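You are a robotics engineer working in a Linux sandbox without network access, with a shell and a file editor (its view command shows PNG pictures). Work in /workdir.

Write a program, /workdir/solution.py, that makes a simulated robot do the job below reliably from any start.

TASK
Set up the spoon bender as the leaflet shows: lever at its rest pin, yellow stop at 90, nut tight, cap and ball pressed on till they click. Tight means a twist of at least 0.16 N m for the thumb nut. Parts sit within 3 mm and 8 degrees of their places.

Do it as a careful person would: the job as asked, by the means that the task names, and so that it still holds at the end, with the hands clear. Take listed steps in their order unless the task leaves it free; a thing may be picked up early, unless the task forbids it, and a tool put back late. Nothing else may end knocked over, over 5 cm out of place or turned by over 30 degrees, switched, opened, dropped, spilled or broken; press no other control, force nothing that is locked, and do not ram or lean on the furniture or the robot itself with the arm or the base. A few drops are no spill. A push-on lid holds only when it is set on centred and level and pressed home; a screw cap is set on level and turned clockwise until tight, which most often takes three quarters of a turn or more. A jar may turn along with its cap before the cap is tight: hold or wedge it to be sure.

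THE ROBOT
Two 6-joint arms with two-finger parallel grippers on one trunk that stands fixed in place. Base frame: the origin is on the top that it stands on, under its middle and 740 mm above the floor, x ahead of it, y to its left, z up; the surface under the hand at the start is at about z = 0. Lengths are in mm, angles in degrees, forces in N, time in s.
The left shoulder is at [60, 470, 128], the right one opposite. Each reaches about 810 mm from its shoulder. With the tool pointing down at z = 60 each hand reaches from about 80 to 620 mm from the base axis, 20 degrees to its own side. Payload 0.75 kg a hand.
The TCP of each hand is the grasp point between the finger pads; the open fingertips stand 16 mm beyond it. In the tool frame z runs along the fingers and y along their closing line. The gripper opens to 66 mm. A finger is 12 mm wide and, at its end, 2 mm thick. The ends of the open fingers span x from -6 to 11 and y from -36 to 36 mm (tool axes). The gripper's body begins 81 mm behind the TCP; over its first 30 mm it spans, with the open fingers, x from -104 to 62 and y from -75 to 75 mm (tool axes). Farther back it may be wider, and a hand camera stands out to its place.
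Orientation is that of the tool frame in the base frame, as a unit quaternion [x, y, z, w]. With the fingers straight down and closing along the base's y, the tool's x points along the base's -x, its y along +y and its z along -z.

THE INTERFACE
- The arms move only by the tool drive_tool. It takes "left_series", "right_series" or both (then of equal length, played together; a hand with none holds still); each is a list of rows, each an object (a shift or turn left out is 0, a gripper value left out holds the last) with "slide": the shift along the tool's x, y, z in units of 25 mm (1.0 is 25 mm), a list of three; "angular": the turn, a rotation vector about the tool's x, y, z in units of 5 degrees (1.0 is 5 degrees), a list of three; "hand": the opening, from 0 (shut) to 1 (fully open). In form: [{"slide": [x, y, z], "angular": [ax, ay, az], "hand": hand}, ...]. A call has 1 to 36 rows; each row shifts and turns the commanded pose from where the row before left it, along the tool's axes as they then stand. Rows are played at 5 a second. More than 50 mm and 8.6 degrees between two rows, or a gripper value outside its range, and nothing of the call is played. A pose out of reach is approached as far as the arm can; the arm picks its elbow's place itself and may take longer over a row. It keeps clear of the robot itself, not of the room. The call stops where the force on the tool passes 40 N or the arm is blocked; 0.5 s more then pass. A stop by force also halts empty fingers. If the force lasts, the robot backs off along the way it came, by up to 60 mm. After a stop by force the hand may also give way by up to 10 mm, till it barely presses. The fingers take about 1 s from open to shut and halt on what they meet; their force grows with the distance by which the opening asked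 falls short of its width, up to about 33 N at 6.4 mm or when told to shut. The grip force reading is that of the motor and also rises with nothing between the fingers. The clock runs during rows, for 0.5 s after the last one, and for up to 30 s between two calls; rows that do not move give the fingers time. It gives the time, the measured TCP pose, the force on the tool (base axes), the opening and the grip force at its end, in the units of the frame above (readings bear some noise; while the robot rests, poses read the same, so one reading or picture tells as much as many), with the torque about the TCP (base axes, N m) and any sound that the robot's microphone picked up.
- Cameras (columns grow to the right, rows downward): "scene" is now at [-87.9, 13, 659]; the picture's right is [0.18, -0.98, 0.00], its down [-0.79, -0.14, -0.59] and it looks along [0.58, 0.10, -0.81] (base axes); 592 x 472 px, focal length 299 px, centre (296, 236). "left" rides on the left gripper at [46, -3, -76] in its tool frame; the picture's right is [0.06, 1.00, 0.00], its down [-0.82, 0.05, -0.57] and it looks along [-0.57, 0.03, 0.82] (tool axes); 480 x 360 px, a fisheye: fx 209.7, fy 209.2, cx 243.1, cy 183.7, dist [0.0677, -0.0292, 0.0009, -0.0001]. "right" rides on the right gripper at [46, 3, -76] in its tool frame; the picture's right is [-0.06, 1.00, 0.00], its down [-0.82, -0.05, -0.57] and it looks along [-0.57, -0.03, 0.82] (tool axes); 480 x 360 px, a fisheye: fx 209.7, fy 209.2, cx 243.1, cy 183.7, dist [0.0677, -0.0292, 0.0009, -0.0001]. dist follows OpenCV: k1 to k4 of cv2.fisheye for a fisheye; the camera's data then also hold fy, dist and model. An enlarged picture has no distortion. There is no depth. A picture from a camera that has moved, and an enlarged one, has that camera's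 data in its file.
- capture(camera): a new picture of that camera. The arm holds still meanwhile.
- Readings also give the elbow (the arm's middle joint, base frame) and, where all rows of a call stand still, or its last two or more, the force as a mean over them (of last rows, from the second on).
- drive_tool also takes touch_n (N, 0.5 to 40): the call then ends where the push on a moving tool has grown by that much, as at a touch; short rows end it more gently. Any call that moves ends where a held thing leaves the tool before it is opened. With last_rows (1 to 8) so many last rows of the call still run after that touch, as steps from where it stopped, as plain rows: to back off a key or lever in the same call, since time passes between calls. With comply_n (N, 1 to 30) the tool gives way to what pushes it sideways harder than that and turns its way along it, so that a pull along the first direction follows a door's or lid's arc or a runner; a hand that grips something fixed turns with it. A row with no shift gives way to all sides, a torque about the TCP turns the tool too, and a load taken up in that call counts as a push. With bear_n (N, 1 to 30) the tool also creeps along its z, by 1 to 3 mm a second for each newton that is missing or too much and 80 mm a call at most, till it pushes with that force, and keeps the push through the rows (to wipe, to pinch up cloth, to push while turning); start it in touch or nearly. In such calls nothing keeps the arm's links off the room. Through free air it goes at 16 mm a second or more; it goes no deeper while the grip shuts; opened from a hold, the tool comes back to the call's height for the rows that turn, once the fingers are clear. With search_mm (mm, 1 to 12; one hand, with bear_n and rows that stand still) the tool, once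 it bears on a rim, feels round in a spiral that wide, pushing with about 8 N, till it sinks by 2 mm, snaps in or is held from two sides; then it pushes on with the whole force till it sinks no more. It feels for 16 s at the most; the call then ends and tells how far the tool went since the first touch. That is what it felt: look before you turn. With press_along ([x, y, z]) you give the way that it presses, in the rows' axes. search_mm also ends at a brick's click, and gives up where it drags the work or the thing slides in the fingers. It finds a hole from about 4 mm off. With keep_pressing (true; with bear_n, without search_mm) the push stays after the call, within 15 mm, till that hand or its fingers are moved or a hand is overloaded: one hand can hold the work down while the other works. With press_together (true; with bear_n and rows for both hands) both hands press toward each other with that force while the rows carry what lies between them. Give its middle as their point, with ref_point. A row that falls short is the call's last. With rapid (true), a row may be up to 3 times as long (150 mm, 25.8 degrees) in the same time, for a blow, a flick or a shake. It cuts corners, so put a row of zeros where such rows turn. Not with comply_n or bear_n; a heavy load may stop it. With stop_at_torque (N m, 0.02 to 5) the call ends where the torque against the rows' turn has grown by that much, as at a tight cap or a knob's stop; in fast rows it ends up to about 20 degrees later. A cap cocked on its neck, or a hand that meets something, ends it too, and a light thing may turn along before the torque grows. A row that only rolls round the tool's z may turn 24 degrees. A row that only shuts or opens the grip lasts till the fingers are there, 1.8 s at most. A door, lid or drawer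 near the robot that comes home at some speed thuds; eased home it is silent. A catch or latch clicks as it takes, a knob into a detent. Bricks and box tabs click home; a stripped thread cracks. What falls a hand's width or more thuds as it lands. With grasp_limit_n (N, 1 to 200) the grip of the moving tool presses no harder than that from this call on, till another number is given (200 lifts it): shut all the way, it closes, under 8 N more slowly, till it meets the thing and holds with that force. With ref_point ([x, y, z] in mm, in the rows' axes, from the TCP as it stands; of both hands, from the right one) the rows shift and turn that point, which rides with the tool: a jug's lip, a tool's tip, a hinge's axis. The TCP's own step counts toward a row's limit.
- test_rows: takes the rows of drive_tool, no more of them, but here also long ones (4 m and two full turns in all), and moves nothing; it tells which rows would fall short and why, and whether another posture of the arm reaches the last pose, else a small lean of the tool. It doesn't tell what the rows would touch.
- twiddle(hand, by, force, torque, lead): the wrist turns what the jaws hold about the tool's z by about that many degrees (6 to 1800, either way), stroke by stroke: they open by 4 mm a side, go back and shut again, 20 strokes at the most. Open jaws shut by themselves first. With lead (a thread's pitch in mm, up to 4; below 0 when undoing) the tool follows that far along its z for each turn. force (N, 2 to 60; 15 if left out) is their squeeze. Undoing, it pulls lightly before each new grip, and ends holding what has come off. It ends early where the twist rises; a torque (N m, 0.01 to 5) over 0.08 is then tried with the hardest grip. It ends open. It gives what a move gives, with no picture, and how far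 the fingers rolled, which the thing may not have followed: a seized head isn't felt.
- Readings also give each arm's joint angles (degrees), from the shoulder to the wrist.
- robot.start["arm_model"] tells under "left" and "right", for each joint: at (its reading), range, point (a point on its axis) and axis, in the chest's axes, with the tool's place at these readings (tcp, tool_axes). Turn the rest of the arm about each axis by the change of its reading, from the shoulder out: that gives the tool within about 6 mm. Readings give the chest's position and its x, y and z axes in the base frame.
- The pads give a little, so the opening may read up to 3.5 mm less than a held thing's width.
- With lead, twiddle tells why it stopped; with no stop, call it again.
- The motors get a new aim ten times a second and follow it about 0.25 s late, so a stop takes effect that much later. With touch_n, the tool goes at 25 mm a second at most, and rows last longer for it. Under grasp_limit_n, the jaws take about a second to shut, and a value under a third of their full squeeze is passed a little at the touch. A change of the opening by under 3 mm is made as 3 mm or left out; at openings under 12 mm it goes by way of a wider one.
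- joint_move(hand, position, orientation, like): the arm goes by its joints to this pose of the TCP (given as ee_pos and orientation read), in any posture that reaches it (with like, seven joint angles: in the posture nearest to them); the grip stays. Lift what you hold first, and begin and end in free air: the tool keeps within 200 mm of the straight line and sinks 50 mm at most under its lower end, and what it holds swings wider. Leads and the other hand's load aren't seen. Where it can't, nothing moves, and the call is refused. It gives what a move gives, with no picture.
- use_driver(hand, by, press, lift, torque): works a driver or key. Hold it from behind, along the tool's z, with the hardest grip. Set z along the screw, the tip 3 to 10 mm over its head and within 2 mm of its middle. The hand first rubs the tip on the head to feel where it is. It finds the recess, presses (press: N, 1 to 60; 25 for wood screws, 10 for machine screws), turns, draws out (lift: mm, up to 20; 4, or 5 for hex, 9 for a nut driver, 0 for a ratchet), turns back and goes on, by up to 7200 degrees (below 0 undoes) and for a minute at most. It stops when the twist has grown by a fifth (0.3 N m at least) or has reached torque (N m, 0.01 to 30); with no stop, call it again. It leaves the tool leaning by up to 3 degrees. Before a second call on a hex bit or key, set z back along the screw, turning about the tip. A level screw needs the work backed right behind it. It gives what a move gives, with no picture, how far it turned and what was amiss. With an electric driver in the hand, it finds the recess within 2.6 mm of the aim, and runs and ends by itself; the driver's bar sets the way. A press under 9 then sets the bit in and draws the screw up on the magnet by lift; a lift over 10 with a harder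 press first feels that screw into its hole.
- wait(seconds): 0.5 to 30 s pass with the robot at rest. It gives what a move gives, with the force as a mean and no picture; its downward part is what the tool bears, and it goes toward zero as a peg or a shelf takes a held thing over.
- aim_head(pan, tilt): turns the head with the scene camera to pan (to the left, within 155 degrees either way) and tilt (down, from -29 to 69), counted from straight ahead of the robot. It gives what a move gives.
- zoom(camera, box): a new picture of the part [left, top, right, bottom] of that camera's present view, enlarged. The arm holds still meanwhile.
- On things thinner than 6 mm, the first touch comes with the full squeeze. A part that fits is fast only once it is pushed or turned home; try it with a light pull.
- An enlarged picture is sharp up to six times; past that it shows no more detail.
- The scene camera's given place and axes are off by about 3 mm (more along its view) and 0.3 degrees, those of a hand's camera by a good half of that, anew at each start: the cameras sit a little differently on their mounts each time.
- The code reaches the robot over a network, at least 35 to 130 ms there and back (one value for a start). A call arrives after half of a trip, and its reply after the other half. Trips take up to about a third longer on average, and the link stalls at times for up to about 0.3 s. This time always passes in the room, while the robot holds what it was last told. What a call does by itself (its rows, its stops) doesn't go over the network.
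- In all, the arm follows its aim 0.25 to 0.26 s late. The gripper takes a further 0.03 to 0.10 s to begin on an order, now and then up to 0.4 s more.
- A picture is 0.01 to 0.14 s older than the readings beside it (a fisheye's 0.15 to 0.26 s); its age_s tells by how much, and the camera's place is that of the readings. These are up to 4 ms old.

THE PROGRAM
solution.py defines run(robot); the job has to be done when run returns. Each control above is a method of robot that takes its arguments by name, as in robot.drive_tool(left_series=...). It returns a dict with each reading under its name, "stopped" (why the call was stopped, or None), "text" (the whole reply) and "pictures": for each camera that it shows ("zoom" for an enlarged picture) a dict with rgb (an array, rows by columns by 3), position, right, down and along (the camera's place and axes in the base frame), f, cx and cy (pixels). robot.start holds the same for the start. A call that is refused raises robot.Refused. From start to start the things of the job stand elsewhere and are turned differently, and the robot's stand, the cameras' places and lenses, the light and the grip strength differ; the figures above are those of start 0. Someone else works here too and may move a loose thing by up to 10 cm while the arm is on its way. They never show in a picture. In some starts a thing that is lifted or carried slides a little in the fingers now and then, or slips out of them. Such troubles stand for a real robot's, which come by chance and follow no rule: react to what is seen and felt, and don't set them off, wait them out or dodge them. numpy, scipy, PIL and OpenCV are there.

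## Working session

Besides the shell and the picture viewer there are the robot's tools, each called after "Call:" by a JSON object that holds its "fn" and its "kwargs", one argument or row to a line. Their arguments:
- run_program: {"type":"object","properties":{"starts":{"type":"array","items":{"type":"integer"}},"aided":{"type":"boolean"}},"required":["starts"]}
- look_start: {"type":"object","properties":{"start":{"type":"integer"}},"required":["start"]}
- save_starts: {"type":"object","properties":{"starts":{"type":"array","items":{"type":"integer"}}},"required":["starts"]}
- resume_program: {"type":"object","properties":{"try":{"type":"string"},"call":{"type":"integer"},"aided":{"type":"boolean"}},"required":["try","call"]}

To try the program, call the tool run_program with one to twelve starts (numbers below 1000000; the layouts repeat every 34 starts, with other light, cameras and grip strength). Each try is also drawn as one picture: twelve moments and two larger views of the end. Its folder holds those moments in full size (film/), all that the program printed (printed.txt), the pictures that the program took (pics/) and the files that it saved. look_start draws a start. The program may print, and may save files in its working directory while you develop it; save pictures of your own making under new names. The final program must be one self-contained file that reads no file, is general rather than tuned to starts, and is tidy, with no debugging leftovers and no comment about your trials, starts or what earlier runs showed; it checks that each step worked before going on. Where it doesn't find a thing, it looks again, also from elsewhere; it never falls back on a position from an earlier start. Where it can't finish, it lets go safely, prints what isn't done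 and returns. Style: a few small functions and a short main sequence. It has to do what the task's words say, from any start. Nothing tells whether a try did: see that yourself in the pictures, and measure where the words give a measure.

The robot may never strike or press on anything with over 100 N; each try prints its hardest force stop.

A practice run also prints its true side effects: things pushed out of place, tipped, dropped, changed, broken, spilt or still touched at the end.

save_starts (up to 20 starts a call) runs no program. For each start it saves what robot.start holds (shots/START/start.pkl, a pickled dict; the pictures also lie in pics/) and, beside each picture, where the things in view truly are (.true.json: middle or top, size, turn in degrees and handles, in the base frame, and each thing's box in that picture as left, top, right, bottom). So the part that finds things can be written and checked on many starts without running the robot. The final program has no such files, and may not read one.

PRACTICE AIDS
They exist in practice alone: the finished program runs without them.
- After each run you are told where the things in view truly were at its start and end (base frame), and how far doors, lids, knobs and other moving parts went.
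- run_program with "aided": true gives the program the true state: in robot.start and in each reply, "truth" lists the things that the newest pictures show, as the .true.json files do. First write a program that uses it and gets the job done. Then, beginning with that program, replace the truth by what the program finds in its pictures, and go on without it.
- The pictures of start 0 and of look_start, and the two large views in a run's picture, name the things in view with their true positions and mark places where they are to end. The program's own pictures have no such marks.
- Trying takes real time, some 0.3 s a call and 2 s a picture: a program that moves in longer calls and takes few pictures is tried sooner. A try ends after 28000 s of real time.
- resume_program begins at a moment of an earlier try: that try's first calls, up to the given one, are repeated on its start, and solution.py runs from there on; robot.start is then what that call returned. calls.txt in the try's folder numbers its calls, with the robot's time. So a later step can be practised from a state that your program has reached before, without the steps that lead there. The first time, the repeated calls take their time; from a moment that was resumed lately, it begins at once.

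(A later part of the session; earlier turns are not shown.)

Call:
{"fn": "run_program", "kwargs": {
  "starts": [5,7,9,11,13,14],
  "aided": true
}}

```text
start 5: the program ran to its end; ended at 1452 s after 826 calls; force stops 0; side effects: none; picture: runs/027_start5/film.png
truly, at the start (base frame, mm): spacer ring middle [261.0, 275.0, 4.0], turned -107.0 degrees; bending lever middle [254.0, -47.0, 22.0], turned -3.0 degrees; forming die middle [392.0, 93.0, 12.0], turned -125.0 degrees; roller middle [118.0, 104.0, 12.0], turned -69.0 degrees; tall stop middle [320.0, -142.0, 33.0], turned -119.0 degrees; angle stop middle [399.0, -154.0, 21.0], turned 5.0 degrees; thumb nut middle [328.0, 314.0, 12.0], turned -44.0 degrees; push cap middle [176.0, -126.0, 8.0], turned -130.0 degrees; ball handle middle [605.0, -170.0, 15.0], turned -6.0 degrees; short stop rack middle [298.0, -130.0, 10.0], turned -119.0 degrees; short tube middle [310.0, -220.0, 10.0], turned 0.0 degrees; leaflet middle [545.0, 125.0, 133.0], turned -87.0 degrees; short tube middle [430.0, -220.0, 10.0], turned 0.0 degrees; long tube middle [350.0, -280.0, 10.0], turned 0.0 degrees; long tube middle [330.0, -340.0, 10.0], turned 0.0 degrees
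truly, at the end (base frame, mm): spacer ring middle [275.0, 130.0, 34.0], turned -137.0 degrees; bending lever middle [274.0, 59.0, 60.0], turned -91.0 degrees; forming die middle [275.0, 130.0, 60.0], turned 144.0 degrees; roller middle [274.0, 93.0, 60.0], turned -132.0 degrees; tall stop middle [239.0, 172.0, 43.0], turned 61.0 degrees; angle stop middle [336.0, 152.0, 35.0], turned -26.0 degrees; thumb nut middle [275.0, 130.0, 85.0], turned -44.0 degrees; push cap middle [275.0, 93.0, 81.0], turned -37.0 degrees; ball handle middle [273.0, -15.0, 73.0], turned 94.0 degrees; long tube middle [330.0, -340.0, 10.0], turned 0.0 degrees; long tube middle [350.0, -280.0, 10.0], turned 0.0 degrees; short tube middle [310.0, -220.0, 10.0], turned 0.0 degrees; leaflet middle [574.0, -540.0, 133.0], turned -90.0 degrees; short tube middle [430.0, -220.0, 10.0], turned 0.0 degrees; short stop rack middle [295.0, -132.0, 10.0], turned -123.0 degrees; clamp bar middle [320.0, -740.0, 6.0], turned -90.0 degrees

start 7: the program ran to its end; ended at 1060 s after 706 calls; force stops 0; side effects: none; picture: runs/027_start7/film.png
truly, at the start (base frame, mm): spacer ring middle [229.0, 217.0, 4.0], turned -98.0 degrees; bending lever middle [308.0, -52.0, 22.0], turned -7.0 degrees; forming die middle [315.0, 390.0, 12.0], turned 111.0 degrees; roller middle [476.0, 46.0, 12.0], turned -10.0 degrees; tall stop middle [597.0, -120.0, 29.0], turned 164.0 degrees; angle stop middle [476.0, -42.0, 21.0], turned -112.0 degrees; thumb nut middle [469.0, 176.0, 12.0], turned -105.0 degrees; push cap middle [228.0, -166.0, 8.0], turned -95.0 degrees; ball handle middle [234.0, 111.0, 15.0], turned -176.0 degrees; long tube middle [380.0, -340.0, 10.0], turned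 0.0 degrees; leaflet middle [624.0, -540.0, 133.0], turned -90.0 degrees; long tube middle [400.0, -280.0, 10.0], turned 0.0 degrees; short tube middle [360.0, -220.0, 10.0], turned 0.0 degrees; short tube middle [480.0, -220.0, 10.0], turned 0.0 degrees; clamp bar middle [370.0, -740.0, 6.0], turned -90.0 degrees; locating stop middle [442.0, -807.0, 29.0], turned -90.0 degrees
truly, at the end (base frame, mm): spacer ring middle [325.0, 130.0, 34.0], turned -10.0 degrees; bending lever middle [324.0, 59.0, 60.0], turned -91.0 degrees; forming die middle [325.0, 130.0, 60.0], turned -74.0 degrees; roller middle [325.0, 93.0, 60.0], turned -13.0 degrees; tall stop middle [289.0, 172.0, 43.0], turned -138.0 degrees; angle stop middle [386.0, 152.0, 35.0], turned 39.0 degrees; thumb nut middle [325.0, 130.0, 85.0], turned -129.0 degrees; push cap middle [325.0, 93.0, 81.0], turned -126.0 degrees; ball handle middle [324.0, -15.0, 73.0], turned 74.0 degrees; long tube middle [380.0, -340.0, 10.0], turned 0.0 degrees; long tube middle [400.0, -280.0, 10.0], turned 0.0 degrees; short tube middle [360.0, -220.0, 10.0], turned 0.0 degrees; short tube middle [480.0, -220.0, 10.0], turned 0.0 degrees; leaflet middle [624.0, -540.0, 133.0], turned -90.0 degrees; clamp bar middle [370.0, -740.0, 6.0], turned -90.0 degrees; short stop rack middle [460.0, -140.0, 10.0], turned -90.0 degrees

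start 9: the program ran to its end; ended at 1045 s after 684 calls; force stops 0; side effects: none; picture: runs/027_start9/film.png
truly, at the start (base frame, mm): spacer ring middle [212.0, 308.0, 4.0], turned -16.0 degrees; bending lever middle [330.0, -72.0, 22.0], turned -5.0 degrees; forming die middle [353.0, 340.0, 12.0], turned 25.0 degrees; roller middle [287.0, 258.0, 12.0], turned -83.0 degrees; tall stop middle [520.0, -116.0, 29.0], turned 162.0 degrees; angle stop middle [344.0, -150.0, 25.0], turned -81.0 degrees; thumb nut middle [271.0, 333.0, 12.0], turned -5.0 degrees; push cap middle [146.0, -10.0, 8.0], turned 75.0 degrees; ball handle middle [154.0, -166.0, 15.0], turned -140.0 degrees; short stop rack middle [369.0, -146.0, 10.0], turned -81.0 degrees; short tube middle [310.0, -220.0, 10.0], turned 0.0 degrees; leaflet middle [554.0, 131.0, 133.0], turned -90.0 degrees; short tube middle [430.0, -220.0, 10.0], turned 0.0 degrees; long tube middle [350.0, -280.0, 10.0], turned 0.0 degrees; long tube middle [330.0, -340.0, 10.0], turned 0.0 degrees
truly, at the end (base frame, mm): spacer ring middle [275.0, 130.0, 34.0], turned 106.0 degrees; bending lever middle [275.0, 59.0, 60.0], turned -90.0 degrees; forming die middle [275.0, 130.0, 60.0], turned 115.0 degrees; roller middle [275.0, 93.0, 60.0], turned -172.0 degrees; tall stop middle [239.0, 172.0, 43.0], turned 101.0 degrees; angle stop middle [336.0, 152.0, 35.0], turned 37.0 degrees; thumb nut middle [275.0, 130.0, 85.0], turned -180.0 degrees; push cap middle [275.0, 93.0, 81.0], turned 77.0 degrees; ball handle middle [275.0, -15.0, 73.0], turned 146.0 degrees; long tube middle [330.0, -340.0, 10.0], turned 0.0 degrees; long tube middle [350.0, -280.0, 10.0], turned 0.0 degrees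; short tube middle [310.0, -220.0, 10.0], turned 0.0 degrees; leaflet middle [574.0, -540.0, 133.0], turned -90.0 degrees; short tube middle [430.0, -220.0, 10.0], turned 0.0 degrees; short stop rack middle [364.0, -149.0, 10.0], turned -79.0 degrees; clamp bar middle [320.0, -740.0, 6.0], turned -90.0 degrees

start 11: the program ran to its end; ended at 1069 s after 698 calls; force stops 0; side effects: none; picture: runs/027_start11/film.png
truly, at the start (base frame, mm): spacer ring middle [248.0, 285.0, 4.0], turned -93.0 degrees; bending lever middle [355.0, -44.0, 22.0], turned -2.0 degrees; forming die middle [401.0, 337.0, 12.0], turned -166.0 degrees; roller middle [170.0, 301.0, 12.0], turned -116.0 degrees; tall stop middle [400.0, -150.0, 33.0], turned -106.0 degrees; angle stop middle [352.0, -137.0, 25.0], turned -106.0 degrees; thumb nut middle [371.0, 245.0, 12.0], turned 165.0 degrees; push cap middle [232.0, -172.0, 8.0], turned 5.0 degrees; ball handle middle [167.0, -34.0, 15.0], turned 2.0 degrees; short stop rack middle [376.0, -144.0, 10.0], turned -106.0 degrees; short tube middle [310.0, -220.0, 10.0], turned 0.0 degrees; leaflet middle [559.0, 100.0, 133.0], turned -90.0 degrees; short tube middle [430.0, -220.0, 10.0], turned 0.0 degrees; long tube middle [350.0, -280.0, 10.0], turned 0.0 degrees; long tube middle [330.0, -340.0, 10.0], turned 0.0 degrees
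truly, at the end (base frame, mm): spacer ring middle [275.0, 130.0, 34.0], turned -121.0 degrees; bending lever middle [275.0, 58.0, 60.0], turned -90.0 degrees; forming die middle [275.0, 130.0, 60.0], turned -134.0 degrees; roller middle [275.0, 93.0, 60.0], turned -175.0 degrees; tall stop middle [239.0, 172.0, 43.0], turned -100.0 degrees; angle stop middle [336.0, 152.0, 35.0], turned 15.0 degrees; thumb nut middle [275.0, 130.0, 85.0], turned -12.0 degrees; push cap middle [275.0, 93.0, 81.0], turned -56.0 degrees; ball handle middle [274.0, -15.0, 73.0], turned 131.0 degrees; long tube middle [330.0, -340.0, 10.0], turned 0.0 degrees; long tube middle [350.0, -280.0, 10.0], turned 0.0 degrees; short tube middle [310.0, -220.0, 10.0], turned 0.0 degrees; leaflet middle [574.0, -540.0, 133.0], turned -90.0 degrees; short tube middle [430.0, -220.0, 10.0], turned 0.0 degrees; short stop rack middle [369.0, -150.0, 10.0], turned -105.0 degrees; clamp bar middle [320.0, -740.0, 6.0], turned -90.0 degrees

start 13: the program ran to its end; ended at 1380 s after 820 calls; force stops 0; side effects: none; picture: runs/027_start13/film.png
truly, at the start (base frame, mm): spacer ring middle [332.0, 277.0, 4.0], turned 141.0 degrees; bending lever middle [216.0, -94.0, 22.0], turned 2.0 degrees; forming die middle [328.0, 411.0, 12.0], turned -30.0 degrees; roller middle [393.0, 138.0, 12.0], turned -16.0 degrees; tall stop middle [508.0, -188.0, 29.0], turned -13.0 degrees; angle stop middle [273.0, -158.0, 21.0], turned 87.0 degrees; thumb nut middle [431.0, 352.0, 12.0], turned 78.0 degrees; push cap middle [327.0, -171.0, 8.0], turned 40.0 degrees; ball handle middle [393.0, 38.0, 15.0], turned 101.0 degrees; short stop rack middle [410.0, -140.0, 10.0],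 turned -90.0 degrees; short tube middle [310.0, -220.0, 10.0], turned 0.0 degrees; leaflet middle [562.0, 59.0, 133.0], turned -90.0 degrees; short tube middle [430.0, -220.0, 10.0], turned 0.0 degrees; long tube middle [350.0, -280.0, 10.0], turned 0.0 degrees; long tube middle [330.0, -340.0, 10.0], turned 0.0 degrees
truly, at the end (base frame, mm): spacer ring middle [275.0, 130.0, 34.0], turned 21.0 degrees; bending lever middle [275.0, 59.0, 60.0], turned -90.0 degrees; forming die middle [275.0, 130.0, 60.0], turned -29.0 degrees; roller middle [275.0, 93.0, 60.0], turned 75.0 degrees; tall stop middle [239.0, 172.0, 43.0], turned -63.0 degrees; angle stop middle [336.0, 152.0, 35.0], turned 177.0 degrees; thumb nut middle [275.0, 130.0, 85.0], turned -127.0 degrees; push cap middle [275.0, 93.0, 81.0], turned -105.0 degrees; ball handle middle [275.0, -15.0, 73.0], turned 140.0 degrees; long tube middle [330.0, -340.0, 10.0], turned 0.0 degrees; long tube middle [350.0, -280.0, 10.0], turned 0.0 degrees; short tube middle [310.0, -220.0, 10.0], turned 0.0 degrees; leaflet middle [574.0, -540.0, 133.0], turned -90.0 degrees; short tube middle [430.0, -220.0, 10.0], turned 0.0 degrees; clamp bar middle [320.0, -740.0, 6.0], turned -90.0 degrees; short stop rack middle [410.0, -140.0, 10.0], turned -90.0 degrees

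start 14: the program ran to its end; ended at 992 s after 613 calls; force stops 0; side effects: none; picture: runs/027_start14/film.png
truly, at the start (base frame, mm): spacer ring middle [271.0, 393.0, 4.0], turned -150.0 degrees; bending lever middle [363.0, 0.0, 22.0], turned -3.0 degrees; forming die middle [245.0, 190.0, 12.0], turned -82.0 degrees; roller middle [286.0, -60.0, 12.0], turned 109.0 degrees; tall stop middle [509.0, -149.0, 12.0], turned 9.0 degrees; angle stop middle [359.0, -73.0, 21.0], turned 71.0 degrees; thumb nut middle [395.0, 347.0, 12.0], turned -88.0 degrees; push cap middle [189.0, -59.0, 8.0], turned 107.0 degrees; ball handle middle [141.0, 46.0, 15.0], turned -29.0 degrees; leaflet middle [624.0, -490.0, 133.0], turned -90.0 degrees; long tube middle [380.0, -290.0, 10.0], turned 0.0 degrees; clamp bar middle [370.0, -690.0, 6.0], turned -90.0 degrees; long tube middle [400.0, -231.0, 10.0], turned 0.0 degrees; locating stop middle [442.0, -757.0, 29.0], turned -90.0 degrees; short tube middle [477.0, -194.0, 10.0], turned -24.0 degrees; locating stop middle [498.0, -757.0, 29.0], turned -90.0 degrees
truly, at the end (base frame, mm): spacer ring middle [325.0, 180.0, 34.0], turned -59.0 degrees; bending lever middle [325.0, 109.0, 60.0], turned -90.0 degrees; forming die middle [325.0, 180.0, 60.0], turned -171.0 degrees; roller middle [325.0, 143.0, 60.0], turned -44.0 degrees; tall stop middle [289.0, 222.0, 43.0], turned 60.0 degrees; angle stop middle [386.0, 202.0, 35.0], turned -49.0 degrees; thumb nut middle [325.0, 180.0, 85.0], turned 162.0 degrees; push cap middle [325.0, 143.0, 81.0], turned -103.0 degrees; ball handle middle [325.0, 35.0, 73.0], turned 73.0 degrees; long tube middle [380.0, -290.0, 10.0], turned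 0.0 degrees; long tube middle [400.0, -231.0, 10.0], turned 0.0 degrees; leaflet middle [624.0, -490.0, 133.0], turned -90.0 degrees; short tube middle [360.0, -170.0, 10.0], turned 0.0 degrees; clamp bar middle [370.0, -690.0, 6.0], turned -90.0 degrees; short tube middle [477.0, -194.0, 10.0], turned -24.0 degrees; locating stop middle [442.0, -757.0, 29.0], turned -90.0 degrees
```

```bash
cd /workdir; python3 dev/sum.py 027; grep -c '!!' /tmp/find.txt; grep '!!' /tmp/find.txt | cut -c1-300; grep -c walls /tmp/find.txt
```

```text
##### 027_start11
spacer ring 0 @33: <l 0/0> h1 h1 S-0.8 z-0.3
bending lever 0 @141: <l 0/0> h0 h1 S-0.9 z0.2 L4.32 L-0.40
forming die 0 @241: <l 0/0> h2 h1 S-0.1 z0.2
thumb nut 0 @297: <l 0/0> h1 h1 S9.4|118|||||| #273 : tq|228 T(-118.9,0.08,0.39) z0.6 L-0.46
roller 0 @487: <l 10/10> h2 L-0.47(0.42) h0 S0.0 L-0.51 z0.7
push cap 0 @548: <r 0/0> h2 h0 <l 0/0> h0 L-0.49 h1 S0.7 L-0.46 z1.3 #427 snap P 18 [ 0.5  0.82 -1.77] [0.4, -0.4, 22.1] L-0.47 z0.9
ball handle 0 @673: <r 55/32> h2 h1 <l 0/0> h2 L-0.61 h1 S0.4 L-0.35 z0.3 #525 snap P 32 [-0.88 0.62 -0.27] [1.2, -2.5, 31.6] L-0.35 z-0.7 L-0.18
angle stop 0 @834: <r 0/0> h2 h1 <l 0/0> h1 h1 S0.4 z1.4
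tall stop 0 @943: <r 0/0> h2 h0 <l 0/0> h1 h1 S-0.1 z0.3 L-0.19 !!The spoon bender is set up.
JUDGE spac 0.0 bend 0.5 form 0.0 thum 0.5 roll 0.5 push 0.5 ball 0.7 angl 0.2 tall 0.1
##### 027_start13
spacer ring 0 @33: <l 0/0> h1 h1 S0.4 z-1.6
bending lever 0 @142: <l 5/5> h1 h0 S31.6 #121 left went: [-0.9, 1.1, -32.2], : sank S-2.7 z0.2 L4.21 L0.08
forming die 0 @253: <l 0/0> h3 h0 S0.3 z0.1
thumb nut 0 @312: <l 0/0> h2 h3 S9.2|117|||||| #279 : tq|233 T(-121.8,0.08,0.39) z0.4 L0.02
roller 0 @506: !!no hand can get at roller
roller 1 @532: L-0.05 c(v49 0.34) z13.9~2 V[(roller,(371,136,30,0))] c(v53 0.38) c(v53 0.32) !!roller is not where it was seen
roller 2 @568: V[(roller,(207,-1,0,0))] <l 0/0> h3 L0.04 h1 S32.7 #390 left went: [-0.1, 0.5, -32.9], : sank S-0.4 L0.09 z0.9
push cap 0 @707: <r 0/0> h1 h0 <l 0/0> h1 L0.07 h3 S0.1 L0.18 z1.3 #479 snap P 18 [ 1.36 -0.07 -1.53] [-0.1, 0.0, 21.4] L0.12 z0.8
ball handle 0 @826: <l 90/23> h1 h3 <r 45/36> h2 h1 <l 0/0> h2 L-0.03 h2 S1.3 L0.08 z0.8 #603 snap P 18 [ 0.95 0.32 -0.72] [0.3, -0.5, 19.9] L0.16 z-0.8 L0.38 L-0.01
angle stop 0 @1097: <r 0/0> h2 h1 <l 0/0> h2 h1 S15.3 #717 left went: [-0.5, 0.8, -15.0], : sank S0.1 z2.7
tall stop 0 @1210: REPLAN [-1.47 4.73 57.98] [-136.66 -117.14  -0. ] c(v117 0.36) REPLAN [ 0.75  1.08 -61.26] [158.11 -85.99  0. ] <r 25/25> h2 h0 <l 0/0> h2 h4 S14.5 #804 left went: [-0.5, 0.2, -15.0], : sank S-0.4 z0.7 L0.04 !!The spoon bender is set up.
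JUDGE spac 0.0 bend 0.5 form 0.0 thum 0.5 roll 0.5 push 0.5 ball 0.3 angl 0.2 tall 0.1
##### 027_start14
spacer ring 0 @31: <l 0/0> h2 h1 S54.6~2 #69 left went: [-2.5, 1.6, -54.2], : sank S0.5 z-1.7
bending lever 0 @147: <l 0/0> h1 h1 S-1.8 z-0.0 L4.14 L-0.51
forming die 0 @262: c(v33 0.59) c(v33 0.58) <l 0/0> h3 h1 S0.3 z-0.0
thumb nut 0 @328: <l 0/0> h1 h1 S9.6|109|||||| #278 : tq|259 T(-136.7,0.03,0.38) z0.6 L-0.54
roller 0 @508: c(v49 0.05) c(v49 0.07) !!roller is not where it was seen
roller 1 @525: L-0.52 c(v50 0.31) z5.4 V[(roller,(251,7,0,0))] <l 0/0> h1 L-0.53(0.32) L-0.53(0.32) h1 S0.7 L-0.56 z0.6
push cap 0 @605: <l 0/0> h2 L-0.53 h1 S8.8 #387 left went: [-0.5, 0.5, -8.5], snap, : sank S0.1 L0.01 z0.5
ball handle 0 @658: <l 55/30> h3 h2 <l 0/0> h3 L0.01 h1 S-0.2 L-0.08 z0.8 #478 snap P 18 [ 1.07 -0.65 0.2 ] [-0.9, -0.8, 18.8] L-0.08 z-0.6 L-0.10
angle stop 0 @794: <l 15/15> h2 h1 S1.4 z1.1
tall stop 0 @849: <r 45/45> h2 h1 <l 0/0> h1 h1 S14.3 #597 left went: [-0.3, 0.4, -14.8], : sank S-0.5 z0.8 L-0.07 !!The spoon bender is set up.
JUDGE spac 0.0 bend 0.5 form 0.0 thum 0.5 roll 0.5 push 0.5 ball 0.3 angl 0.2 tall 0.1
##### 027_start5
spacer ring 0 @34: <l 0/0> h2 h1 S0.8 z-1.8
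bending lever 0 @146: <l 0/0> h2 h1 S-0.9 z0.3 L4.63 L-0.04
forming die 0 @255: c(v33 0.25) c(v33 0.47) REPLAN [-16.71 43.07  0.66] [72.64 0.15 0. ] !!no hand can get at forming die
forming die 1 @277: c(v34 0.25) z6.7 V[(die,(323,-161,18,90))] c(v38 0.24) c(v38 0.52) REPLAN [-17.7  40.87  0.85] [71.24 0.19 0. ] !!no hand can get at forming die
forming die 2 @323: V[(die,(323,-161,18,90))] c(v53 0.00) c(v53 0.07) !!forming die is not where it was seen
forming die 3 @435: c(v54 0.24) z-0.7~2 V[(die,(214,-37,18,92))] <l 0/0> h1 h1 S-0.3 z0.3
thumb nut 0 @673: <l 0/0> h1(0.58) h0 S9.2|117|||||| #387 : tq|231 T(-116.1,0.1,0.48) z-0.0 L-0.07
roller 0 @865: <l 0/0> h1 L-0.01(0.35) L-0.01(0.35) h1 S33.3 #444 left went: [-0.3, -0.2, -33.2], : sank S-0.0 L0.07 z0.6
push cap 0 @915: <r 0/0> h1 h0 <l 0/0> h2 L0.08 h1 S0.9 L0.12 z0.9 #531 snap P 18 [ 0.07 0.64 -1.01] [-0.3, -1.8, 20.9] L0.17 z-0.2
ball handle 0 @1031: <r 50/33> h1 h1 <l 0/0> h2 L0.04 h2 S0.9 L0.04 z0.3 #624 snap P 18 [0.29 0.03 0.1 ] [-3.4, 4.0, 19.3] L0.06 z-0.9 L0.26 L-0.73
angle stop 0 @1213: <r 0/0> h2 h0 <l 0/0> h1 h1 S1.1 z1.4
tall stop 0 @1322: <r 0/0> h2 h0 <l 0/0> h1 h1 S-0.3 z0.4 L-0.71 !!The spoon bender is set up.
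JUDGE spac 0.0 bend 1.0 form 0.0 thum 0.5 roll 1.0 push 0.5 ball 1.7 angl 0.2 tall 0.1
##### 027_start7
spacer ring 0 @30: <l 0/0> h1 h1 S-0.5 z-1.5
bending lever 0 @135: <l 0/0> h1 h0 S-1.6 z0.5 L3.47 L-0.32
forming die 0 @231: <l 0/0> h2 h1 S1.1 z0.1
thumb nut 0 @291: <l 0/0> h2 h1(0.59) S9.2|110|||||| #271 : tq|239 T(-135.2,0.06,0.37) z-0.1 L-0.29
roller 0 @466: <l 10/10> h1 L-0.41(0.32) L-0.44(0.33) h1 S17.3 #324 left went: [-0.5, -0.4, -17.1], : sank S0.5 L-0.52 z0.8
push cap 0 @520: <r 0/0> h2 h0 <l 0/0> h1 L-0.54 h0 S0.9 L-0.55 z1.7 #412 snap P 18 [ 0.77 0.25 -1.45] [0.2, -0.9, 22.1] L-0.48 z0.1
ball handle 0 @631: <l 85/4> h2 h0 <l 40/41> h2 h2 <l 0/0> h4 L-0.56(0.42) h1 S0.4 L-0.55 z2.1 #532 snap L-0.49 z0.8 L-0.65
angle stop 0 @816: <r 10/10> h2(0.57)r5 h2r5 <l 0/0> h1 h1 S1.3 z1.8
tall stop 0 @929: <r 25/25> h1 h2 <l 0/0> h1 h1 S0.5 z0.6 L-0.71 !!The spoon bender is set up.
JUDGE spac 0.0 bend 1.0 form 0.0 thum 0.5 roll 0.5 push 0.5 ball 0.7 angl 0.2 tall 0.1
##### 027_start9
spacer ring 0 @33: <l 0/0> h0 h1 S0.5 z-0.4
bending lever 0 @141: c(v22 0.38) c(v22 0.39) !!bending lever is not where it was seen
bending lever 1 @159: c(v23 0.20) z-0.9 V[(lever,(208,-45,0,0))] <l 0/0> h2 h1 S-0.9 z0.2 L4.60 L-0.01
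forming die 0 @306: <l 0/0> h1 h1 S-0.3 z0.3
thumb nut 0 @362: <l 0/0> h1 h1 S9.2|133|||||| #305 : tq|253 T(-133.4,0.06,0.38) z0.6 L-0.05
roller 0 @543: <l 0/0> h2 L-0.02 h1 S0.1 L-0.09 z0.7
push cap 0 @606: <l 0/0> h1 L-0.00 h0 S0.8 L-0.00 z1.4 #418 snap P 18 [ 0.63 0.11 -0.98] [-1.7, 0.9, 25.7] L0.01 z0.1
ball handle 0 @673: <r 40/41> h1 h1 <l 0/0> h3 L-0.14 h2 S1.3 L-0.07 z0.3 #511 snap P 18 [ 0.42 -0.13 0.27] [-1.8, 0.8, 20.0] L-0.02 z-0.9 L0.12
angle stop 0 @814: <r 0/0> h2 h0 <l 0/0> h2 h0 S0.3 z2.5
tall stop 0 @921: <r 25/25> h1 h0 <l 0/0> h3 h0 S-0.3 z0.5 L0.18 !!The spoon bender is set up.
JUDGE spac 0.0 bend 0.5 form 0.0 thum 0.5 roll 0.5 push 0.5 ball 0.3 angl 0.2 tall 0.1
1
   ball 0.73 e9 t1 | push 0.94 e6 t0 | angle 0.77 e10 t0 | thumb 0.89 e8 t0 | spacer 0.79 e7 t0 | bending 0.70 e7 t14 | roller 0.79 e5 t1 | forming 0.81 e10 t1 | tall 0.80 e12 t1 !!
12
```

```bash
cd /workdir; ls; wc -l dev/src/*; cat dev/build.sh; ls dev; ls runs | tail -20
```

```text
dev
pics
runs
shots
solution.py
start0
view
   84 dev/src/a_geometry.py
  171 dev/src/b_shapes.py
  128 dev/src/c_vision.py
  183 dev/src/d_arm.py
  153 dev/src/e_world.py
  214 dev/src/f_find.py
  141 dev/src/g_plan.py
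  142 dev/src/h_hands.py
  192 dev/src/i_job.py
 1408 total
#!/bin/bash
# usage: build.sh [harness.py]  -> solution.py
cd /workdir; cat dev/src/*.py > dev/sol.py
if [ -n "$1" ]; then cat dev/sol.py dev/hooks.py "$1" > solution.py; else cp dev/sol.py solution.py; fi
python3 -m py_compile solution.py && rm -rf __pycache__
V.pkl
V2.pkl
base.py
build.sh
cl.py
closeshow.py
closetest.py
dr.py
ed.py
err1.py
err2.py
findtest.py
fitf.py
fitp.py
fitp2.py
fr.py
geo.py
hooks.py
kin.py
mont.py
mos.py
none.py
p2.py
p3.py
p4.py
p5.py
p6.py
p7.py
p8.py
plantest.py
plate0.py
plate1.py
plate2.py
room.py
sol.py
sol_prev.py
src
stiff.py
sum.py
surv.py
truthw.py
x1.py
021_start1
022_start1
022_start2
023_start0
023_start2
023_start3
023_start4
024_start2
025_start2
026_start10
026_start12
026_start5
026_start6
026_start8
027_start11
027_start13
027_start14
027_start5
027_start7
027_start9
```

```bash
cd /workdir; cat dev/src/a_geometry.py dev/src/b_shapes.py
```

```text
"""Sets up the spoon bender as its leaflet shows.

Poses are 4 x 4 matrices in the base frame; lengths are in mm and angles in degrees.
The arms calibrate themselves on the blue plate, every part is measured by fitting its
outline to camera pictures, and every step is checked before the next one begins.
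"""
import itertools
from collections import namedtuple
from functools import cached_property

import cv2
import numpy as np
from numpy.linalg import inv, norm
from scipy.ndimage import gaussian_filter, map_coordinates
from scipy.optimize import least_squares
from scipy.spatial import cKDTree
from scipy.spatial.transform import Rotation


class Trouble(Exception):
    """A step went wrong; the caller may try it again."""


# ---------------------------------------------------------------- poses

def shift(x=0.0, y=0.0, z=0.0):
    pose = np.eye(4)
    pose[:3, 3] = x, y, z
    return pose


def turn(axis, angle):
    i, j = {"x": (1, 2), "y": (2, 0), "z": (0, 1)}[axis]
    c, s = np.cos(np.radians(angle)), np.sin(np.radians(angle))
    pose = np.eye(4)
    pose[i, i], pose[i, j], pose[j, i], pose[j, j] = c, -s, s, c
    return pose


def placed(pose, point):
    """The same orientation at another point."""
    pose = pose.copy()
    pose[:3, 3] = point
    return pose


def nudge(step):
    """The pose for a shift and a rotation vector."""
    pose = shift(*step[:3])
    pose[:3, :3] = cv2.Rodrigues(np.radians(step[3:]))[0]
    return pose


def step_between(a, b):
    """Shift and rotation vector that lead from a to b, in a's axes."""
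    pose = inv(a) @ b
    return np.r_[pose[:3, 3], Rotation.from_matrix(pose[:3, :3]).as_rotvec(degrees=True)]


def carry(pose, points):
    return np.asarray(points, float) @ pose[:3, :3].T + pose[:3, 3]


def heading(vector):
    return np.degrees(np.arctan2(vector[1], vector[0]))


def lean(vector):
    """Angle between a unit vector and the vertical."""
    return np.degrees(np.arccos(np.clip(vector[2], -1, 1)))


def pointing(axis):
    """The orientation with its z along an axis and its y level."""
    return turn("z", heading(axis)) @ turn("y", lean(axis / norm(axis)))


def grid(half, pitch):
    """Points of a disc in the xy plane."""
    line = np.arange(-int(half / pitch), int(half / pitch) + 1) * pitch
    points = np.array(np.meshgrid(line, line, [0.0])).reshape(3, -1).T
    return points[norm(points, axis=1) <= half]


# ---------------------------------------------------------------- shapes
# Called with the place of an eye, a shape gives its visible edges: points, tangents and cues.

ANY, BLUE, LIGHT = range(3)          # an edge is any change, or a rise in blueness or lightness


def segment(a, b, count):
    a, b = np.array(a, float), np.array(b, float)
    points = a + (np.arange(count)[:, None] + 0.5) / count * (b - a)
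    return points, np.tile((b - a) / norm(b - a), (count, 1))


def circle(radius, z, count, centre=(0, 0)):
    angle = -np.arange(count) * 2 * np.pi / count
    c, s = np.cos(angle), np.sin(angle)
    return np.c_[centre[0] + radius * c, centre[1] + radius * s, 0 * c + z], np.c_[s, -c, 0 * c]


def joined(pieces, cue=ANY):
    points, tangents = (np.vstack(column) for column in zip(*pieces))
    return points, tangents, np.full(len(points), cue)


def unhidden(solid, edges, eye):
    rays = eye - edges[0]
    steps = np.geomspace(0.7, 60, 12)[:, None, None] * rays / norm(rays, axis=1, keepdims=True)
    free = solid.distance(edges[0] + steps).min(0) > -0.05
    return [column[free] for column in edges]


class Box:
    def __init__(self, low, high):
        self.low, self.high = np.array(low, float), np.array(high, float)

    def distance(self, points):
        gaps = np.maximum(self.low - points, points - self.high)
        return norm(np.maximum(gaps, 0), axis=-1) + np.minimum(gaps.max(-1), 0)

    def rim(self, eye, pitch):
        """Its outline, counter-clockwise: the foot of the sides that face the eye, else their top."""
        (x0, y0, foot), (x1, y1, top) = self.low, self.high
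        corners = [(x0, y0), (x1, y0), (x1, y1), (x0, y1)]
        heights = np.where([eye[1] < y0, eye[0] > x1, eye[1] > y1, eye[0] < x0], foot, top)
        return [segment((*a, z), (*b, z), int(norm(np.subtract(a, b)) / pitch) + 6)
                for a, b, z in zip(corners, corners[1:] + corners[:1], heights)]

    def __call__(self, eye):
        return joined(self.rim(eye, 12))

    def filled(self, pitch):
        axes = [np.linspace(a, b, int((b - a) / pitch) + 2) for a, b in zip(self.low, self.high)]
        return np.array(np.meshgrid(*axes)).reshape(3, -1).T


class Turned:
    """Stacked cylinders (radius, foot, top), perhaps with a bore (radius, mouths) and a ball (radius, z)."""

    def __init__(self, cylinders, bore=(0,), ball=(0, 0)):
        self.cylinders, self.bore, self.ball = cylinders, bore, ball

    def distance(self, points):
        rho, z = norm(points[..., :2], axis=-1), points[..., 2]
        gaps = [np.maximum(rho - r, np.maximum(foot - z, z - top)) for r, foot, top in self.cylinders]
        return np.min(gaps + [np.hypot(rho, z - self.ball[1]) - self.ball[0]], axis=0)

    def __call__(self, eye):
        edges, (bore, *mouths) = [], self.bore
        for r, foot, top in self.cylinders:
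            edges += [circle(r, z, int(3 * r) + 8) for z in (foot, top)]
            aside = np.arccos(min(r / norm(eye[:2]), 1))
            for angle in np.radians(heading(eye)) + np.array([-aside, aside]):
                x, y = r * np.cos(angle), r * np.sin(angle)
                edges.append(segment((x, y, foot), (x, y, top), int((top - foot) / 2.5) + 1))
        edges += [circle(bore, z, 20) for z in mouths]
        if self.ball[0]:
            sine = self.ball[0] / norm(eye - [0, 0, self.ball[1]])
            frame = shift(z=self.ball[1]) @ pointing(eye - [0, 0, self.ball[1]])
            points, tangents = circle(self.ball[0] * np.sqrt(1 - sine ** 2), self.ball[0] * sine, 50)
            edges.append((carry(frame, points), tangents @ frame[:3, :3].T))
        return unhidden(self, joined(edges), eye)


class Lever:
    """A bar with its hole at the origin, and the pins for the roller and the ball on its x axis."""
    bar = Box((-17, -15, 0), (160, 15, 10))
    pins = {37.5: Turned([(5, 10, 43)]), 145: Turned([(5, 10, 29)])}

    def distance(self, points):
        gaps = [pin.distance(points - [x, 0, 0]) for x, pin in self.pins.items()]
        return np.min(gaps + [self.bar.distance(points)], axis=0)

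    def __call__(self, eye):
        edges = [circle(6.35, 10, 24)] + self.bar.rim(eye, 6)
        for x, pin in self.pins.items():
            points, tangents, _ = pin(eye - [x, 0, 0])
            edges.append((points + [x, 0, 0], tangents))
        return unhidden(self, joined(edges), eye)


def bar_sides(eye):
    return joined(Box((55, -15, 0), (160, 15, 10)).rim(eye, 3)[::2])


# The plate's frame: origin at the foot of the post, x along the resting lever.
PLATE_TOP = 30.0
PLATE, PAD = Box((-75, -60, 0), (140, 95, 0)), Box((102, -16, 0), (128, 40, 8))
HOLES = {"90": (-22.2, 61.1), "60": (11.3, 64.0), "30": (41.8, 49.8), "lone": (-42, -36)}
PLATE_SOLIDS = [Box((-75, -60, -30), (140, 95, 0)), PAD, Box((-6, -6, 0), (6, 6, 55)),
                Box((84, -24.5, 0), (92, -16.5, 22))]


def plate_shape(eye):
    edges = PLATE.rim(eye, 4) + [(points, -tangents) for points, tangents in PAD.rim(eye, 8)]
    holes = [circle(5.2, 0, 20, centre) for centre in HOLES.values()]
    return [np.concatenate(pair) for pair in zip(joined(edges, BLUE), joined(holes, LIGHT))]


# A grip: a frame between the pads, the width there, the turns about that frame's z that suit it,
# how far the fingertips reach past the frame, and the frame's place along the tool's x.
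TIP, PAD_MIDDLE = 17.0, 2.5
Grip = namedtuple("Grip", "frame width spins reach middle", defaults=[range(0, 360, 15), 7, PAD_MIDDLE])
BALL_GRIPS = [Grip(shift(z=33.5), 33, reach=9), Grip(shift(z=9), 22, (0, 180)),
              Grip(shift(z=25) @ turn("y", -90), 50, (90, 270)),
              Grip(shift(z=33.5) @ turn("y", -90), 33, (-28, -14, 14, 28, 152, 166, 194, 208))]

# A part sits at `seat` on the plate or the lever, `depth` below where it first meets its pin or hole;
# without turning or pressing it comes nearer than `loose` to its seat. They are in the leaflet's order.
Part = namedtuple("Part", "shape height grips on seat depth loose", defaults=[4])
LEVER, NUT, CAP, BALL = "bending lever", "thumb nut", "push cap", "ball handle"
PARTS = {
    "spacer ring": Part(Turned([(16.9, 0, 8)], (6.35, 0, 8)), 8, [Grip(shift(z=8), 34)],
                        "plate", shift(), 55),
    LEVER: Part(Lever(), 44, [Grip(shift(37.5, 0, 19.5), 10, (90, 270))],
                "plate", shift(z=8) @ turn("z", 4), 47),
    "forming die": Part(Turned([(18, 0.3, 23.7)], (6.35, 0.3, 23.7)), 24, [Grip(shift(z=13), 36, reach=9)],
                        "plate", shift(z=18), 37),
    NUT: Part(Turned([(8.7, 0, 14), (15.6, 14, 23.8)], (5.3, 0, 23.8)), 24,
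              [Grip(shift(z=20), 30.5, middle=0), Grip(shift(z=5), 17.4, reach=4)],
              "plate", shift(z=42.5), 12.5, 11),
    "roller": Part(Turned([(13, 0.3, 23.7)], (5.3, 0.3, 23.7)), 24, [Grip(shift(z=13), 26)],
                   LEVER, shift(37.5, 0, 10), 34),
    CAP: Part(Turned([(9, 0, 13)], (5.3, 0)), 16, [Grip(shift(z=9), 18, reach=6.5)],
              LEVER, shift(37.5, 0, 35), 9, 3),
    BALL: Part(Turned([(11, 0, 21)], (5.3, 0), (16.5, 33.5)), 50, BALL_GRIPS,
               LEVER, shift(145, 0, 10), 20, 8),
    "angle stop": Part(Turned([(5, 0.6, 16), (7.9, 16, 41)]), 42, [Grip(shift(z=30), 16, reach=9)],
                       "plate", shift(*HOLES["90"], -16), 16),
    "tall stop": Part(Turned([(5, 0.6, 16), (12, 16, 57), (11, 18, 58)]), 58, [Grip(shift(z=37), 24, reach=13)],
                      "plate", shift(*HOLES["lone"], -16), 16),
}


# The hand, in the tool's frame.
HAND_BODY = np.vstack([box.filled(25) for box in (
    Box((-30, -75, -120), (30, 75, -81)), Box((-108, -25, -145), (-55, 25, -81)),
    Box((45, -12, -90), (62, 12, -68)), Box((-35, -35, -225), (35, 35, -150)))])


def finger_corners(width, back):
    """The corners of both fingers' cross-sections at some distance from their tips."""
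    xs, ys = (-2 - 0.36 * min(back, 60), 7.7 + 0.2 * back), (0.1 * back - 0.1, 2.9 + 0.42 * min(back, 66))
    return np.array([[x, side * (width / 2 + y), TIP - back] for side in (-1, 1) for y in ys for x in xs])


def finger_shape(width):
    tip, neck = finger_corners(width, 0), finger_corners(width, 26)
    edges = [segment(tip[k + a], other[k + b], 14) for k in (0, 4)
             for a, other, b in ((0, tip, 1), (0, neck, 0), (3, neck, 3))]
    return lambda eye: joined(edges)
```

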